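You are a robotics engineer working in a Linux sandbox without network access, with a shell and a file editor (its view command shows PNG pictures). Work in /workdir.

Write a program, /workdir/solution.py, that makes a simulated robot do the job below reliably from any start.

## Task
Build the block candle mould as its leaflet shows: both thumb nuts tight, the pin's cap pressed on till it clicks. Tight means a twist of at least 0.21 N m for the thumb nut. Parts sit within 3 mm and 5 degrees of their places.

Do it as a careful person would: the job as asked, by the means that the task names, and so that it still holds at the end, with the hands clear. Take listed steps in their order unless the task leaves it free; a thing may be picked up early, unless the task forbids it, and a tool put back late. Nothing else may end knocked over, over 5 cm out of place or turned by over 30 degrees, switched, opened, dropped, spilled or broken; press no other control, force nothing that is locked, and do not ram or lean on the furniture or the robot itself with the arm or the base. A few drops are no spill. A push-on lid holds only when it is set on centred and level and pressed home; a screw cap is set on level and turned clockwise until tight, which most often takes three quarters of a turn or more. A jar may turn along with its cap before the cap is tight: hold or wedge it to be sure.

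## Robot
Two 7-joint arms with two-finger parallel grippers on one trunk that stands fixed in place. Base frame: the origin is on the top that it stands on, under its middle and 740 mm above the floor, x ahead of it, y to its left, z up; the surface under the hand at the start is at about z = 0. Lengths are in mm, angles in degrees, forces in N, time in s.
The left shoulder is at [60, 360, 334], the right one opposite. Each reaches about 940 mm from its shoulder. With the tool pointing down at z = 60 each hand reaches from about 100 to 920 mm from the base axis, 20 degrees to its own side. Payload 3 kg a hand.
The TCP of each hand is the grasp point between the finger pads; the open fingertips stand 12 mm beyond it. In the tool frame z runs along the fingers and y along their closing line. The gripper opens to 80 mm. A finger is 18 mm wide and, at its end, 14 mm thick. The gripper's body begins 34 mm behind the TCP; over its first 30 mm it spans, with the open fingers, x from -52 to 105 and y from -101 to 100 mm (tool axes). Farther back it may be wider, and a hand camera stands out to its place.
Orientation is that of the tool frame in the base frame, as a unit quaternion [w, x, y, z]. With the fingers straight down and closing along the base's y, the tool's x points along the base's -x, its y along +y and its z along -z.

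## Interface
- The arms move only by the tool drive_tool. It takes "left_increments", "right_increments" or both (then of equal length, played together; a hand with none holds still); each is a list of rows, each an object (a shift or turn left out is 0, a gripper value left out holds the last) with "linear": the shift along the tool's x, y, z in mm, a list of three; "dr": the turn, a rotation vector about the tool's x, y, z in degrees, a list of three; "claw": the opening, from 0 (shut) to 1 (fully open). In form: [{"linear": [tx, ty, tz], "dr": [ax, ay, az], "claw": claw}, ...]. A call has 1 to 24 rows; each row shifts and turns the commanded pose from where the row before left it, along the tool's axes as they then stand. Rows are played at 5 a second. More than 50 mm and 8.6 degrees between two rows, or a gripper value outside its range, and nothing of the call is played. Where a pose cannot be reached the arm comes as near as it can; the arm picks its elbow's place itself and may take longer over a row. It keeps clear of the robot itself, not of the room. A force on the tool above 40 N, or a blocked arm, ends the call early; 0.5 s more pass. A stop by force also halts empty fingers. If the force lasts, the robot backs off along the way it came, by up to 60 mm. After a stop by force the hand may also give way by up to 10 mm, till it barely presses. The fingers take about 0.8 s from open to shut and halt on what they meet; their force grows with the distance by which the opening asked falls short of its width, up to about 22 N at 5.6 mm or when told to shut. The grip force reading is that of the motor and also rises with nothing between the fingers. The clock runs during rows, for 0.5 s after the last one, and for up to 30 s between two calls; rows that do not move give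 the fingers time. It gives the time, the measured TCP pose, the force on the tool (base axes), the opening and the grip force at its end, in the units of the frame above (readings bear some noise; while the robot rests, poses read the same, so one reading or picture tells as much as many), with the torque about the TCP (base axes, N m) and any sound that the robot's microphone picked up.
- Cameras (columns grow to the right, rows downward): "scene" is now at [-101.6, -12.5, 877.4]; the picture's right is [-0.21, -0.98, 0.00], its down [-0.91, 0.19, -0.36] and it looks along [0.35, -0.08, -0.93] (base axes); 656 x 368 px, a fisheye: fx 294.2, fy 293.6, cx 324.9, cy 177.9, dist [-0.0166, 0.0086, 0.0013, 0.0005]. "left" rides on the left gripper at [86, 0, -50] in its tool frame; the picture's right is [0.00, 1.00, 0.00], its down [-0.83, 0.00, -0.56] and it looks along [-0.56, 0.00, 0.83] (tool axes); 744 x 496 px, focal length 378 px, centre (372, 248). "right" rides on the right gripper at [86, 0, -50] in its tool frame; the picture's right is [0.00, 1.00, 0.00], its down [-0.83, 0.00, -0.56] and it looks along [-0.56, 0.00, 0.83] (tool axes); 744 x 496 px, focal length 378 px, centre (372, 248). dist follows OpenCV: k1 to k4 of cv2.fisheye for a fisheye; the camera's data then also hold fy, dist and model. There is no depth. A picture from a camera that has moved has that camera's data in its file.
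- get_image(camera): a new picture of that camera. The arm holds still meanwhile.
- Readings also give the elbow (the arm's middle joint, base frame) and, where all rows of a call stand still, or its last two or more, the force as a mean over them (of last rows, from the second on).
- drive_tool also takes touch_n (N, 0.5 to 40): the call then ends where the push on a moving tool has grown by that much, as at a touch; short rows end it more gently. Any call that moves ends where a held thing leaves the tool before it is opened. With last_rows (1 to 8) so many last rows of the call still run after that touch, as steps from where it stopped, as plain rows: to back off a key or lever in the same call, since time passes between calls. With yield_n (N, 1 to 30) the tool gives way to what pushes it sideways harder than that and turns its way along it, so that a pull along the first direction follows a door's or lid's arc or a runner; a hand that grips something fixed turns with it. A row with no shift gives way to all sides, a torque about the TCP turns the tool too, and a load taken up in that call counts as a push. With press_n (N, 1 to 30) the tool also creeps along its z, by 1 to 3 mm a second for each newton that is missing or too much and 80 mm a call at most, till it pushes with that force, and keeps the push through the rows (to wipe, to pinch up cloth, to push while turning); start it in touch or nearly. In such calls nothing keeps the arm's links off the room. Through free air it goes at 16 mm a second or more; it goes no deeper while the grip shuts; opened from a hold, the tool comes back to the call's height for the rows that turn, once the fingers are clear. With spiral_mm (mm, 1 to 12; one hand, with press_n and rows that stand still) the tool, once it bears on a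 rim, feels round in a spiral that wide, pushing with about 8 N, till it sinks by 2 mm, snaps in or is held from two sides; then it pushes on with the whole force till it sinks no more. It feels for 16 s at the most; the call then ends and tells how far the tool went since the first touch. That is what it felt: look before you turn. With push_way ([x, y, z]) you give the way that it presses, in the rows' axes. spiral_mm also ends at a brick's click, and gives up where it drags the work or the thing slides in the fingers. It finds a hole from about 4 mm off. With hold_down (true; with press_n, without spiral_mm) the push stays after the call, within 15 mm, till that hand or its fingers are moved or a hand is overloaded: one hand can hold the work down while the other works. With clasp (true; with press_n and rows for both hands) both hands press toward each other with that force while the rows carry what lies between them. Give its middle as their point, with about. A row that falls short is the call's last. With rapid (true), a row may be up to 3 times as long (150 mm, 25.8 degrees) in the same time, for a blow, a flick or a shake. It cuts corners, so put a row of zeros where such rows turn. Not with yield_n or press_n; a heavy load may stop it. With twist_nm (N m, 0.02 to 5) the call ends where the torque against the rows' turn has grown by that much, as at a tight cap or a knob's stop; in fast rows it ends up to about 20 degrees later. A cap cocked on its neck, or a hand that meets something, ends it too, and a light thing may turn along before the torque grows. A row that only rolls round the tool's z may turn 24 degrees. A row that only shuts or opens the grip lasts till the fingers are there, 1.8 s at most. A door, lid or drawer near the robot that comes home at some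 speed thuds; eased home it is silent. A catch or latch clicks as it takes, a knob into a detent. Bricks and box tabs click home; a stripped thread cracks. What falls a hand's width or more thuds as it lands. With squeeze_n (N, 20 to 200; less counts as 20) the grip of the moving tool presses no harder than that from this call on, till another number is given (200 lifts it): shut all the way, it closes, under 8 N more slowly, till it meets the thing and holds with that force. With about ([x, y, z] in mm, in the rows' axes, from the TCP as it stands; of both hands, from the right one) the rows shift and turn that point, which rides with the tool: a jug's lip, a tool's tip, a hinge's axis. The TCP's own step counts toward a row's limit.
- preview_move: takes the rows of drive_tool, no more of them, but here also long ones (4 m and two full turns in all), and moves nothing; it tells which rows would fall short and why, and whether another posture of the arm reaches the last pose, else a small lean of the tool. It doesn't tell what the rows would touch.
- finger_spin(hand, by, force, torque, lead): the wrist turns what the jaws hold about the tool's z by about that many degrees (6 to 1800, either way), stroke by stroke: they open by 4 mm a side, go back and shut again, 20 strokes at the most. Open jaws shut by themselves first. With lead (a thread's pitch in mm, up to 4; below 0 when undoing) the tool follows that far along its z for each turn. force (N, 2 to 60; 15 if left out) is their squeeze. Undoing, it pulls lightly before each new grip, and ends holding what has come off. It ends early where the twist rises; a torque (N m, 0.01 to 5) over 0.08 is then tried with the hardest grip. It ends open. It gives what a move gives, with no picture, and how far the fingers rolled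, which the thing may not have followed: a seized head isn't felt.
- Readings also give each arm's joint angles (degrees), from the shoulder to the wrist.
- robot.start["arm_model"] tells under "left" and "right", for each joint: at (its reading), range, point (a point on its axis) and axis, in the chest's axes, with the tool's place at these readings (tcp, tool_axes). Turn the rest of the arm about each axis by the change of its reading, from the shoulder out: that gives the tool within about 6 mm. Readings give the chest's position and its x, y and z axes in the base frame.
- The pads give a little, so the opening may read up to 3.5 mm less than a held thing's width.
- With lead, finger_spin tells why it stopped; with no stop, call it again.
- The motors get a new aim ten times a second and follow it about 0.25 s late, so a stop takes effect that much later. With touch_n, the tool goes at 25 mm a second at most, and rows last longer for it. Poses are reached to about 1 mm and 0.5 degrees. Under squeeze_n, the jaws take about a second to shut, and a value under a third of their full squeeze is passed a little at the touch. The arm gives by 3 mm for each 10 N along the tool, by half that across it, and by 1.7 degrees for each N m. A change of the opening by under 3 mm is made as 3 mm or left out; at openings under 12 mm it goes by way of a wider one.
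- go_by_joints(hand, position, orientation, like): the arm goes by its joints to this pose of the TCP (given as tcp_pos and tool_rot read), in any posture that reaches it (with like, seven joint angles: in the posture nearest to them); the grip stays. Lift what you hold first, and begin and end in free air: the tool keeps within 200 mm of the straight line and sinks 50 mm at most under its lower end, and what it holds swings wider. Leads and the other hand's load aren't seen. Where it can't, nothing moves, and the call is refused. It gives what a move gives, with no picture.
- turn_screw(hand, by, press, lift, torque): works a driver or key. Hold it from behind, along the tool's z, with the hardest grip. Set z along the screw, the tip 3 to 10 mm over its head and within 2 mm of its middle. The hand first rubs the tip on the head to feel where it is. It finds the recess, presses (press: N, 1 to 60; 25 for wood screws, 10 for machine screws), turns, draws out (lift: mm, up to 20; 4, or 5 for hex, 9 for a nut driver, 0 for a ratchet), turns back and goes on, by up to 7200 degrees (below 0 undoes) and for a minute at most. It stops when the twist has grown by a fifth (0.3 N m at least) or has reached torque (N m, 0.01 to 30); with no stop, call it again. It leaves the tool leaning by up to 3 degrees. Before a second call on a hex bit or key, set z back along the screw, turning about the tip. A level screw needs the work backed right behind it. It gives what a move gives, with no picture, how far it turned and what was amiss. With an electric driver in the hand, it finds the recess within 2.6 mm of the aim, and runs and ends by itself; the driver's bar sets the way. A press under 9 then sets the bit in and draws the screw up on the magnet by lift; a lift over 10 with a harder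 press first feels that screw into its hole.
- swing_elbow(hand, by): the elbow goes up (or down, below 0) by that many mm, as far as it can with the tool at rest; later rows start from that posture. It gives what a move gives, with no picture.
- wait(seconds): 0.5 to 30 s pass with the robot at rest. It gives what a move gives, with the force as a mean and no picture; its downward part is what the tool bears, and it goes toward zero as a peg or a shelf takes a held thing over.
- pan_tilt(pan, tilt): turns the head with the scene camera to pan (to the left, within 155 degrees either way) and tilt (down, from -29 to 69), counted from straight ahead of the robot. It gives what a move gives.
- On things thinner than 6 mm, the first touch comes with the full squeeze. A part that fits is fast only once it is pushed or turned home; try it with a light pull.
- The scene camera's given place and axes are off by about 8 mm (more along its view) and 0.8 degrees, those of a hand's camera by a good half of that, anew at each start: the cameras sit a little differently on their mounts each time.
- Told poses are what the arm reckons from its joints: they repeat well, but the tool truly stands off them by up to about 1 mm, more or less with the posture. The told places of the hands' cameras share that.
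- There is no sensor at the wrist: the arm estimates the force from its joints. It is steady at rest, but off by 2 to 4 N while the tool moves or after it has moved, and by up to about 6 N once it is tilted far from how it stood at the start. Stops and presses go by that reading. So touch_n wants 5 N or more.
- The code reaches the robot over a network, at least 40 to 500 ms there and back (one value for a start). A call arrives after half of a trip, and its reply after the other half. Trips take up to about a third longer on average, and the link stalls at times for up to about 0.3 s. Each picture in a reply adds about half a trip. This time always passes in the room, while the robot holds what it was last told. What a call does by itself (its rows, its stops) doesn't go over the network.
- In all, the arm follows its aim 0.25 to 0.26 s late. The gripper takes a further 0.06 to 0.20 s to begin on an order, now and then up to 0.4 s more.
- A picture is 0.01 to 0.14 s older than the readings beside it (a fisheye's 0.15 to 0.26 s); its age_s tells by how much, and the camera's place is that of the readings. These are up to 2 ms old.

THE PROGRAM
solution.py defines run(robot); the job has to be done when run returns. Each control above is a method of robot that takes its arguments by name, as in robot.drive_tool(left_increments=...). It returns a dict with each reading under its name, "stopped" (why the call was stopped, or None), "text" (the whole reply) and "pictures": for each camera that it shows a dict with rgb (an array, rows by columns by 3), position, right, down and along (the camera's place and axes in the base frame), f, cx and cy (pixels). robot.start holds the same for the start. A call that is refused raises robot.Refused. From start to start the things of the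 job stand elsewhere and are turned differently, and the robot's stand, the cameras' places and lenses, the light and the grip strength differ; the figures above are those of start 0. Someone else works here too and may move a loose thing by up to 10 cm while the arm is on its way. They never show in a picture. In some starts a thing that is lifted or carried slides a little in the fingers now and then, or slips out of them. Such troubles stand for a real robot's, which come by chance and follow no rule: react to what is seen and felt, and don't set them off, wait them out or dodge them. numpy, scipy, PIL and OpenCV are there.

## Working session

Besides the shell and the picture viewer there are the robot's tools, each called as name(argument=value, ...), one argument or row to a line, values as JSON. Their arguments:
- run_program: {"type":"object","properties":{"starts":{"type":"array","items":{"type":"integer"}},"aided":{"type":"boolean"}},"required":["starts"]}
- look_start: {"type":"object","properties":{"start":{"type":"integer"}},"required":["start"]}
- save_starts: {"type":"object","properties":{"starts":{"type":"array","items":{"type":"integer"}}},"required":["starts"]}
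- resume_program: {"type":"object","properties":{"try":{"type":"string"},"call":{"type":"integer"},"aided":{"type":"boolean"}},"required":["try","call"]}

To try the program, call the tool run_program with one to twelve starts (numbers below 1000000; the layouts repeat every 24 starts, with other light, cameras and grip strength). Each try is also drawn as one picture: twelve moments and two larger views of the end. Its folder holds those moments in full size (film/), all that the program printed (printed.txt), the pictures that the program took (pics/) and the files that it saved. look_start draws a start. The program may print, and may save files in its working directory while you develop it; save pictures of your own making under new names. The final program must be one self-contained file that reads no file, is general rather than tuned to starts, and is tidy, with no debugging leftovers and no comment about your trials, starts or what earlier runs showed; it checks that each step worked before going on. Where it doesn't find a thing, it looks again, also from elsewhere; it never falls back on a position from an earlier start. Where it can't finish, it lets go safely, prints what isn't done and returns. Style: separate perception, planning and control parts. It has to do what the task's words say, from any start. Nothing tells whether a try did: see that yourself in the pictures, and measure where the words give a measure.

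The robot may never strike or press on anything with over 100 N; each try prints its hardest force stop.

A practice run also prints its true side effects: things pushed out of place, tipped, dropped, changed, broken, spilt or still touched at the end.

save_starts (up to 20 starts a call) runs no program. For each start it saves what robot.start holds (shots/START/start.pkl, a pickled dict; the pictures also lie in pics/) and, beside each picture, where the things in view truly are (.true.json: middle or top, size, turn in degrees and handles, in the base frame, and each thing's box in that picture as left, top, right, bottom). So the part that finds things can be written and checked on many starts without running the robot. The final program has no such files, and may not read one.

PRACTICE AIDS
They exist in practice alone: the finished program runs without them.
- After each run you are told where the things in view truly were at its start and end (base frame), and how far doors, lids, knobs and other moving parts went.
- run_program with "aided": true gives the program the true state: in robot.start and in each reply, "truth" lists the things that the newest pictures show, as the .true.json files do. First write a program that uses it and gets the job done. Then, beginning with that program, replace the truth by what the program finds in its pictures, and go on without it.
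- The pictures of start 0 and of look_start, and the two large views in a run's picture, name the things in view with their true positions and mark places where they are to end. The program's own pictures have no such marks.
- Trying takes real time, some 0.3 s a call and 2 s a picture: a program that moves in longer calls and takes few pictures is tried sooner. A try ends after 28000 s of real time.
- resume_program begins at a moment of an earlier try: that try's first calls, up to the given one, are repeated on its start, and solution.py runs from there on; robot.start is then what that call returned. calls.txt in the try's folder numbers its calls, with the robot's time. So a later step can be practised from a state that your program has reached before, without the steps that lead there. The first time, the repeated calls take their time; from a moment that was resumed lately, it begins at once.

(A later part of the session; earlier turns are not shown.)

```bash
cd /workdir; wc -l src/*.py; ls dev runs | head -120
```

```text
  128 src/10_geometry.py
  302 src/20_kit.py
  356 src/30_perception.py
  130 src/40_arm_model.py
  327 src/50_planner.py
  259 src/60_control.py
  172 src/70_lookout.py
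  231 src/80_job.py
 1905 total
dev:
ba.py
base0.py
dims.py
env.py
ev.py
harness.py
lay.py
layouts.pkl
m_all.py
m_cap.py
m_near.py
m_null.py
m_nut.py
m_nut2.py
m_servo.py
m_steps.py
m_survey.py
meas.py
meas2.py
meas3.py
mk.py
mont.py
p_lay.py
p_over.py
p_self.py
t_find.py
t_fit.py
t_kin.py
t_plan.py
t_reach.py
t_tab.py
tr.py
world.py

runs:
002_start1
004_start0
005_start0
006_start8
007_start2
008_start0
009_start0
009_start1
009_start2
009_start3
010_start10
010_start11
010_start12
010_start13
010_start4
010_start5
010_start6
010_start7
010_start8
010_start9
011_start14
011_start15
011_start16
011_start17
011_start18
011_start19
011_start20
011_start21
011_start22
011_start23
012_start2
012_start8
013_start2
014_start2
015_start2
016_start2
017_start2
018_start2
019_start2
020_start2
021_start2
022_start2
023_start2
024_start2
025_start2
026_start2
027_start2
028_start2
029_start2
030_start2
031_start2
```

```bash
cd /workdir; cat src/00*.py src/10_geometry.py src/20_kit.py
```

```text
"""Builds the block candle mould as its leaflet shows.

The file has five parts: geometry, the kit, perception, planning and control, and then the job.
Lengths are in mm and angles in degrees; poses are 4 x 4 matrices in the robot's base frame.
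"""
import copy
import itertools
from dataclasses import dataclass, field

import cv2
import numpy as np
from scipy.optimize import least_squares
from scipy.spatial import cKDTree
from scipy.spatial.transform import Rotation


class Trouble(Exception):
    """A step did not work; the text says what was seen or felt."""


# ================================================================================================
# Geometry
# ================================================================================================

def shift(x=0.0, y=0.0, z=0.0):
    pose = np.eye(4)
    pose[:3, 3] = x, y, z
    return pose


def turn(x=0.0, y=0.0, z=0.0):
    """The turn about the rotation vector (x, y, z)."""
    pose = np.eye(4)
    pose[:3, :3] = cv2.Rodrigues(np.radians([float(x), float(y), float(z)]))[0]
    return pose


def upright(x, y, z=0.0, yaw=0.0):
    return shift(x, y, z) @ turn(z=yaw)


def nudge(step):
    """The pose of six numbers: a shift, then a rotation vector."""
    return shift(*step[:3]) @ turn(*step[3:6])


def as_step(pose):
    return np.r_[pose[:3, 3], Rotation.from_matrix(pose[:3, :3]).as_rotvec(degrees=True)]


def inverse(pose):
    return np.linalg.inv(pose)


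def between(start, end, length, angle=8.0):
    """Poses in equal steps on the straight way from one pose to another, without the first."""
    step = as_step(inverse(start) @ end)
    count = int(np.ceil(max(np.linalg.norm(step[:3]) / length, np.linalg.norm(step[3:]) / angle, 1e-6)))
    return [start @ nudge(step * (k + 1) / count) for k in range(count)]


def carry(pose, points):
    return np.asarray(points, float) @ pose[:3, :3].T + pose[:3, 3]


def yaw_of(pose):
    return float(np.degrees(np.arctan2(pose[1, 0], pose[0, 0])))


def tilt_of(pose):
    return float(np.degrees(np.arccos(np.clip(pose[2, 2], -1, 1))))


def turned_like(pose, yaw):
    """A pose turned on the spot about the upright."""
    return upright(*pose[:3, 3], yaw) @ shift(*-pose[:3, 3]) @ pose


def apart(first, second):
    """The level distance between two poses."""
    return float(np.linalg.norm(first[:2, 3] - second[:2, 3]))


def is_near(first, second, length, angle):
    step = as_step(inverse(first) @ second)
    return np.linalg.norm(step[:3]) <= length and np.linalg.norm(step[3:]) <= angle


def unit(vectors):
    return vectors / np.maximum(np.linalg.norm(vectors, axis=-1, keepdims=True), 1e-9)


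def box(x, y, z):
    """A box from its three (low, high) spans; a single number is a half width."""
    return np.array([(-span, span) if np.isscalar(span) else span for span in (x, y, z)], float).T


def drum(radius, span, x=0.0):
    """Boxes that about fill an upright cylinder from within."""
    halves = [radius * np.array([np.cos(angle), np.sin(angle)])
              for angle in np.radians([45] if radius < 4 else [17, 45, 73])]
    return [box((x - along, x + along), across, span) for along, across in halves]


def box_distance(points, boxes):
    """Signed distances of points (..., 3) from each of the boxes: (..., number of boxes)."""
    boxes = np.asarray(boxes)
    out = np.maximum(boxes[:, 0] - points[..., None, :], points[..., None, :] - boxes[:, 1])
    return np.linalg.norm(np.maximum(out, 0), axis=-1) + np.minimum(out.max(axis=-1), 0)


def box_skin(solid, spacing):
    """Points on the faces of a box."""
    axes = [np.linspace(low, high, int(np.ceil((high - low) / spacing)) + 1) for low, high in solid.T]
    grid = np.stack(np.meshgrid(*axes), -1).reshape(-1, 3)
    return grid[((grid == solid[0]) | (grid == solid[1])).any(axis=1)]


def rectangle(half_x, half_y, x=0.0, y=0.0):
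    return np.array([[-1, -1], [1, -1], [1, 1], [-1, 1]]) * [half_x, half_y] + [x, y]


def ring(radius, sides, x=0.0, y=0.0):
    angles = np.arange(sides) * 2 * np.pi / sides
    return np.c_[x + radius * np.cos(angles), y + radius * np.sin(angles)]


FINGERS_DOWN = np.diag([-1.0, 1.0, -1.0, 1.0])


# ================================================================================================
# The kit
# ================================================================================================

class Shape:
    """The edges that a camera can see of a thing, and boxes that fill it."""

    def __init__(self, spacing, *solids):
        self.spacing = spacing
        self.solids = np.array(solids)
        self.skin = np.concatenate([box_skin(solid, max(5.0, spacing)) for solid in solids])
        self.corners = np.concatenate([box_skin(solid, 999) for solid in solids])
        self.edges = np.zeros((0, 4, 3))  # a point, the edge's way, and the normals of its two faces
        self.rods = []

    def line(self, start, end, face, other_face):
        start, way = np.array(start, float), np.subtract(end, start)
        count = max(1, round(np.linalg.norm(way) / self.spacing) - 1)
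        samples = [[start + way * (k + 1) / (count + 1), unit(way), face, other_face]
                   for k in range(count)]
        self.edges = np.concatenate([self.edges, samples])
        return self

    def rim(self, outline, z, up=1, hole=False):
        """The border of a face that looks up or down; outlines run anticlockwise."""
        for start, end in zip(outline, np.roll(outline, -1, axis=0)):
            side = [0, 0, up] if hole else np.cross([*unit(end - start), 0], [0, 0, 1])
            self.line([*start, z], [*end, z], [0, 0, up], side)
        return self

    def prism(self, outline, low, high):
        ways = np.c_[unit(np.roll(outline, -1, axis=0) - outline), np.zeros(len(outline))]
        for corner, before, after in zip(outline, np.roll(ways, 1, axis=0), ways):
            if np.cross(before, after)[2] > 0:
                self.line([*corner, low], [*corner, high], *np.cross([before, after], [0, 0, 1]))
        return self.rim(outline, high).rim(outline, low, up=-1)

    def bore(self, outline, low, high):
        return self.rim(outline, high, hole=True).rim(outline, low, up=-1, hole=True)

    def brow(self, outline, z):
        """A rounded upper border, which shows only on the far side."""
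        for start, end in zip(outline, np.roll(outline, -1, axis=0)):
            inward = np.cross([0, 0, 1], [*unit(end - start), 0]) + [0, 0, 0.15]
            self.line([*start, z], [*end, z], inward, inward)
        return self

    def rod(self, radius, low, high, x=0.0):
        self.rods.append((radius, low, high, x))
        return self

    def joined(self, parts):
        """This shape with others on it, which are given with their places, turned by quarter turns."""
        whole = copy.copy(self)
        for shape, place in parts:
            edges = shape.edges @ place[:3, :3].T
            edges[:, 0] += place[:3, 3]
            whole.edges = np.concatenate([whole.edges, edges[::3]])
            whole.solids = np.concatenate([whole.solids, np.sort(carry(place, shape.solids), axis=1)])
        return whole

    def seen_from(self, eye):
        """Points on the edges that face an eye, and the edges' ways there."""
        facing = np.einsum('nk,nfk->nf', unit(eye - self.edges[:, 0]), self.edges[:, 2:]).max(axis=1)
        seen = [self.edges[facing > 0.12, :2]]
        for radius, low, high, x in self.rods:
            off = eye[:2] - [x, 0]
            if np.linalg.norm(off) > 2 * radius:
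                heights = np.linspace(low, high, round((high - low) / self.spacing) + 2)[1:-1]
                for side in (1, -1):
                    angle = np.arctan2(off[1], off[0]) + side * np.arccos(radius / np.linalg.norm(off))
                    seen.append([[[x + radius * np.cos(angle), radius * np.sin(angle), z], [0, 0, 1]]
                                 for z in heights])
        return np.concatenate(seen).transpose(1, 0, 2)


def level_spots(outline, z):
    return np.c_[outline, np.full(len(outline), z)]


def axis_spots(low, high):
    return np.outer(np.linspace(low, high, 6), [0, 0, 1])


BASE_TOP, POST_TOP, BAR_TOP, STUD_TIP, STUD_X, SOCKET_AT = 21.0, 107.0, 125.0, 138.0, 78.0, 36.0
THREAD, LEAD = 6.5, 1.0  # how far a nut is screwed down from where it drops to, and how far with each turn
SOCKETS = rectangle(SOCKET_AT, SOCKET_AT)


def base_shape():
    studs = [solid for x in (-STUD_X, STUD_X)
             for solid in drum(6, (BASE_TOP, POST_TOP), x) + drum(3, (POST_TOP, STUD_TIP), x)]
    shape = Shape(3.0, box(95, 56, (0, BASE_TOP)), *studs).prism(rectangle(95, 56), 0, BASE_TOP)
    shape.rim(rectangle(24, 24), BASE_TOP, hole=True)
    for x, y in SOCKETS:
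        shape.rim(rectangle(9.5, 9.5, x, y), BASE_TOP, hole=True)
    for x in (-STUD_X, STUD_X):
        shape.rod(6, BASE_TOP, POST_TOP, x).rod(3, POST_TOP + 2, STUD_TIP - 2, x)
    return shape


def post_shape():
    side = np.array([(-9, -9), (-2.5, -9), (-2.5, -5), (2.5, -5), (2.5, -9)])
    outline = np.concatenate([side @ turn(z=90 * k)[:2, :2].T for k in range(4)])
    ribs = [box(x, y, (0, 100)) for x in ((-9, -2.5), (2.5, 9)) for y in ((-9, -2.5), (2.5, 9))]
    shape = Shape(5.0, box(5, 5, (0, 100)), *ribs).prism(outline, 0, 100)
    shape.spacing = 1.3
    return shape.rim(outline, 100).rim(outline, 0, up=-1)


def wall_shape():
    shape = Shape(4.0, box(30.5, 2, (0, 86))).prism(rectangle(30.5, 2), 0, 86)
    shape.spacing = 1.0
    for x in (-30.5, 30.5):
        for z, up in ((0, -1), (86, 1)):
            shape.line([x, -2, z], [x, 2, z], [0, 0, up], [np.sign(x), 0, 0])
    return shape


def frame_shape():
    half = np.array([(-47, -47), (47, -47), (47, -13), (90, -13), (90, 13), (47, 13)])
    rails = [box(*spans, (0, 10)) for rail in ((-47, -29), (29, 47))
             for spans in ((47, rail), (rail, 47))]
    shape = Shape(3.0, *rails, box((47, 90), 13, (0, 10)), box((-90, -47), 13, (0, 10)))
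    shape.prism(np.r_[half, -half], 0, 10).prism(rectangle(29, 29)[::-1], 0, 10)
    return shape.bore(ring(3.75, 12, STUD_X), 0, 10).bore(ring(3.75, 12, -STUD_X), 0, 10)


def bar_shape():
    shape = Shape(3.0, box(90, 9, (0, 8))).prism(rectangle(90, 9), 0, 8).bore(ring(3.3, 12), 0, 8)
    return shape.bore(ring(3.75, 12, STUD_X), 0, 8).bore(ring(3.75, 12, -STUD_X), 0, 8)


def rack_shape():
    shape = Shape(5.0, box(73.3, 126.2, (0, 18))).prism(rectangle(73.3, 126.2), 0, 18)
    for x, y in rectangle(25, 25, -26.5, 78.5):
        shape.rim(rectangle(10, 10, x, y), 18, hole=True)
    return shape.rim(ring(11.4, 24, 50.4, 78.5), 18, hole=True)


@dataclass(eq=False)
class Hold:
    """A way to hold a part: the tool's pose in the part's frame, and the width between the fingers."""
    pose: np.ndarray
    width: float
    cost: float = 0.0
    rough: bool = False  # good only for moving the part to a better spot


def holds(width, floor, places, yaws, pitches=(0, 12, -12, 25, -25, 38, -38, 50)):
    """Holds whose fingertips reach down to a floor, at places (x, y) of the part turned by yaws."""
    found = []
    for (rank, (x, y)), yaw, pitch in itertools.product(enumerate(places), yaws, pitches):
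        lean = np.radians(abs(pitch))
        at = turn(z=yaw) @ shift(x, y, floor + 12 * np.cos(lean) + 9 * np.sin(lean))
        found.append(Hold(at @ FINGERS_DOWN @ turn(y=pitch), width, abs(pitch) / 12 + 0.3 * rank))
    return found


def rough_holds(width, floor, reaches, yaws):
    """Holds on the near side of a low part by a hand that leans as far as the table lets it."""
    leaning = [hold for reach in reaches for side, pitch in ((-1, -24), (1, 46))
               for hold in holds(width, floor, [(side * reach, 0)], yaws, [pitch])]
    return [Hold(hold.pose, width, 4 + np.hypot(*hold.pose[:2, 3]) / width, True) for hold in leaning]


@dataclass(eq=False)
class Kind:
    """One sort of thing. Its frame has the origin under its middle and z up, as it is built in."""
    name: str
    shape: Shape
    paint: str
    spots: np.ndarray  # points inside it, where a camera sees its paint
    period: float = 180.0  # the turn about z after which it looks the same
    rests: tuple = (np.eye(4),)  # the ways it can lie on the table
    holds: list = field(default_factory=list)

    @property
    def twins(self):
        """The turns that leave it looking the same."""
        return [turn(z=yaw) for yaw in np.arange(0, 360, self.period or 22.5)]


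BASE = Kind('base', base_shape(), 'metal', level_spots(np.r_[[(0, 0)], rectangle(88, 49)], 18))
RACK = Kind('rack', rack_shape(), 'wood', period=360.0,
            spots=level_spots(np.r_[[(30, 0)], rectangle(45, 118, 20), rectangle(18, 40, 45)], 16))
LEAFLET = Kind('leaflet', Shape(12.0, box(210, (0, 4), (0, 297))).prism(rectangle(210, 2, 0, 2), 0, 297),
               'paper', np.array([(x, 2, 6) for x in (0, -200, -100, 100, 200)]), 360.0, (turn(x=-27),))
REST = Kind('rest', Shape(5.0, box(42, 75, (0, 12))), 'wood', np.zeros((0, 3)))
PAD = Kind('pad', Shape(2.0, box(23, 23, (0, 14))).prism(rectangle(23, 23), 0, 14)
           .rim(ring(11, 24), 14, hole=True), 'pink', level_spots(ring(17, 8), 12), 90.0)
PIN = Kind('pin', Shape(3.0, *drum(2, (0, 118)), *drum(10, (0, 5))).rod(2, 6, 117)
           .rim(ring(10, 24), 5).rim(ring(10, 24), 0, up=-1).brow(ring(1.9, 16), 117.7), 'metal', axis_spots(5, 110), 0.0)
POST = Kind('post', post_shape(), 'metal', axis_spots(25, 95), 90.0)
WALL_SPOTS = np.array([(x, 0, z) for z in (50, 80) for x in (0, -20, 20)])
FLUTED_WALL = Kind('fluted wall', wall_shape(), 'teal', WALL_SPOTS)
SMOOTH_WALL = Kind('smooth wall', wall_shape(), 'amber', WALL_SPOTS)
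FRAME = Kind('frame', frame_shape(), 'black',
             level_spots(np.r_[ring(38, 4), rectangle(38, 38), [(62, 0), (-62, 0)]], 8),
             rests=(shift(z=12),))
BAR = Kind('bar', bar_shape(), 'red', level_spots([(x, 0) for x in (12, -12, 45, -45, 66, -66)], 6),
           rests=(shift(z=12),))
NUT = Kind('nut', Shape(2.0, *drum(13.8, (4, 14))).rim(ring(13.8, 36), 14).rod(13.8, 4, 14)
           .rim(ring(13.8, 36), 4, up=-1).rim(ring(3.25, 12), 14, hole=True),
           'brass', level_spots(ring(8.5, 6), 12), 0.0)
CAP = Kind('cap', Shape(1.5, *drum(9, (0, 14))).rim(ring(9, 36), 0, up=-1).rod(9, 0, 12)
           .brow(ring(8.5, 36), 14.2), 'black', level_spots(np.r_[[(0, 0)], ring(4, 5)], 8), 0.0)
RACKED = (PIN, POST, FLUTED_WALL, SMOOTH_WALL)

HALVES, QUARTERS, ALL_ROUND = (0, 180), (0, 90, 180, 270), np.arange(0, 360, 22.5)
PAD.holds = holds(46, 5.5, [(0, 0), (-15, 0), (15, 0)], QUARTERS, (0, 15, -15, 30, -30, -38, 50))
PAD.holds += rough_holds(46, 2, (15, 23), QUARTERS)
PIN.holds = holds(4, 98, [(0, 0)], ALL_ROUND)
POST.holds = holds(18, 77, [(0, 0)], QUARTERS)
FLUTED_WALL.holds = SMOOTH_WALL.holds = holds(4, 70, [(0, 0), (-14.5, 0), (14.5, 0)], HALVES)
FRAME.holds = holds(18, 1, [(17, 38), (17, -38), (-17, 38), (-17, -38)], HALVES) + holds(
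    26, 1, [(60, 0), (-60, 0)], HALVES)
BAR.holds = holds(18, 1, [(-14, 0), (14, 0), (-45, 0), (45, 0)], HALVES)
NUT.holds = holds(27.5, 3, [(0, 0)], ALL_ROUND) + rough_holds(27.5, 2, (4, 8), ALL_ROUND)
CAP.holds = holds(18, 2, [(0, 0)], ALL_ROUND) + rough_holds(18, 2, (4, 7), ALL_ROUND)


@dataclass(eq=False)
class Seat:
    """Where a part belongs on another, and through what depth it is guided on its way down."""
    kind: Kind
    place: np.ndarray
    depth: float
    on: object = None
    drops: tuple = (0,)  # the heights above its place at which it may be let go
    guides: list = field(default_factory=list)  # the seats of the parts whose tops lead it in
    part: object = None  # what sits in it
    tight: bool = False

    @property
    def pose(self):
        return self.place if self.on is None else self.on.pose @ self.place

    @property
    def mouth(self):
        """Its pose, moved as far as the tops of its guides stand off their own places."""
        if not self.guides:
            return self.pose
        tops = [[0, 0, guide.kind.shape.corners[:, 2].max()] for guide in self.guides]
        due = np.array([carry(guide.pose, top) for guide, top in zip(self.guides, tops)])[:, :2] @ [1, 1j]
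        seen = np.array([carry(guide.part.pose, top) for guide, top in zip(self.guides, tops)])[:, :2] @ [1, 1j]
        off = (seen - due).mean()
        yaw = np.angle((seen[-1] - seen[0]) * np.conj(due[-1] - due[0]), deg=True) if len(due) > 1 else 0
        return shift(off.real, off.imag) @ self.pose @ turn(z=yaw)


def leaflet_steps(base):
    """The seats of the leaflet's steps 2 to 9, in their order."""
    pad = Seat(PAD, shift(z=17), 4, base, drops=(0, 1))
    pin = Seat(PIN, shift(z=26), 5, base, guides=[pad])
    posts = [Seat(POST, shift(x, y, 7), 14, base) for x, y in SOCKETS]
    walls = [Seat(kind, turn(z=90 * k) @ shift(0, -SOCKET_AT, BASE_TOP), POST_TOP - BASE_TOP, base,
                  drops=(0, 6, 13, 20), guides=[posts[k], posts[(k + 1) % 4]])
             for kind, k in ((FLUTED_WALL, 1), (FLUTED_WALL, 3), (SMOOTH_WALL, 0), (SMOOTH_WALL, 2))]
    return [pad, pin, *posts, *walls, Seat(FRAME, shift(z=107), 31, base), Seat(BAR, shift(z=117), 27, base),
            *(Seat(NUT, shift(x, 0, BAR_TOP + THREAD), 6.5, base) for x in (-STUD_X, STUD_X)),
            Seat(CAP, shift(z=136), 8, base, guides=[pin])]


def rack_slots(rack):
    """The rack's slots; either kind of wall may stand in those of the walls."""
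    return [Seat(PIN, shift(50.4, 78.5, 5), 13, rack),
            *(Seat(POST, shift(x, y, 5), 13, rack) for x, y in rectangle(25, 25, -26.5, 78.5)),
            *(Seat(kind, shift(-26.5, 3.5 - 38 * k, 5), 13, rack)
              for k in range(4) for kind in (FLUTED_WALL, SMOOTH_WALL))]


@dataclass(eq=False)
class Thing:
    """A thing in the room. Its place is counted from what it stands on, and moves with that."""
    kind: Kind
    place: np.ndarray
    on: object = None
    drift: np.ndarray = field(default_factory=shift)  # how far off its place the latest pictures show it

    @property
    def anchor(self):
        return self.place if self.on is None else self.on.pose @ self.place

    @property
    def pose(self):
        return self.anchor @ self.drift

    def put(self, pose, on=None):
        self.place, self.on, self.drift = pose if on is None else inverse(on.pose) @ pose, on, shift()


def hand_solids(opening):
    """Boxes that fill the gripper and its camera, in the tool frame; the first six are the fingers."""
    fingers = [box(half, np.sort(side * (opening / 2 + np.array(out))), span) for side in (1, -1)
               for half, out, span in ((9, (0, 14), (-10, 12)), (10.5, (0, 21), (-22, -10)),
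                                       (10.5, (0, 27), (-35, -22)))]
    return np.array([*fingers, box(22, 101, (-103, -34)), box((-52, -22), 16, (-76, -38)),
                     box((76, 117), 14, (-80, -41)), box((22, 100), 14, (-103, -66)),
                     box(45, 45, (-170, -100))])cat: 'src/00*.py': No such file or directory
```

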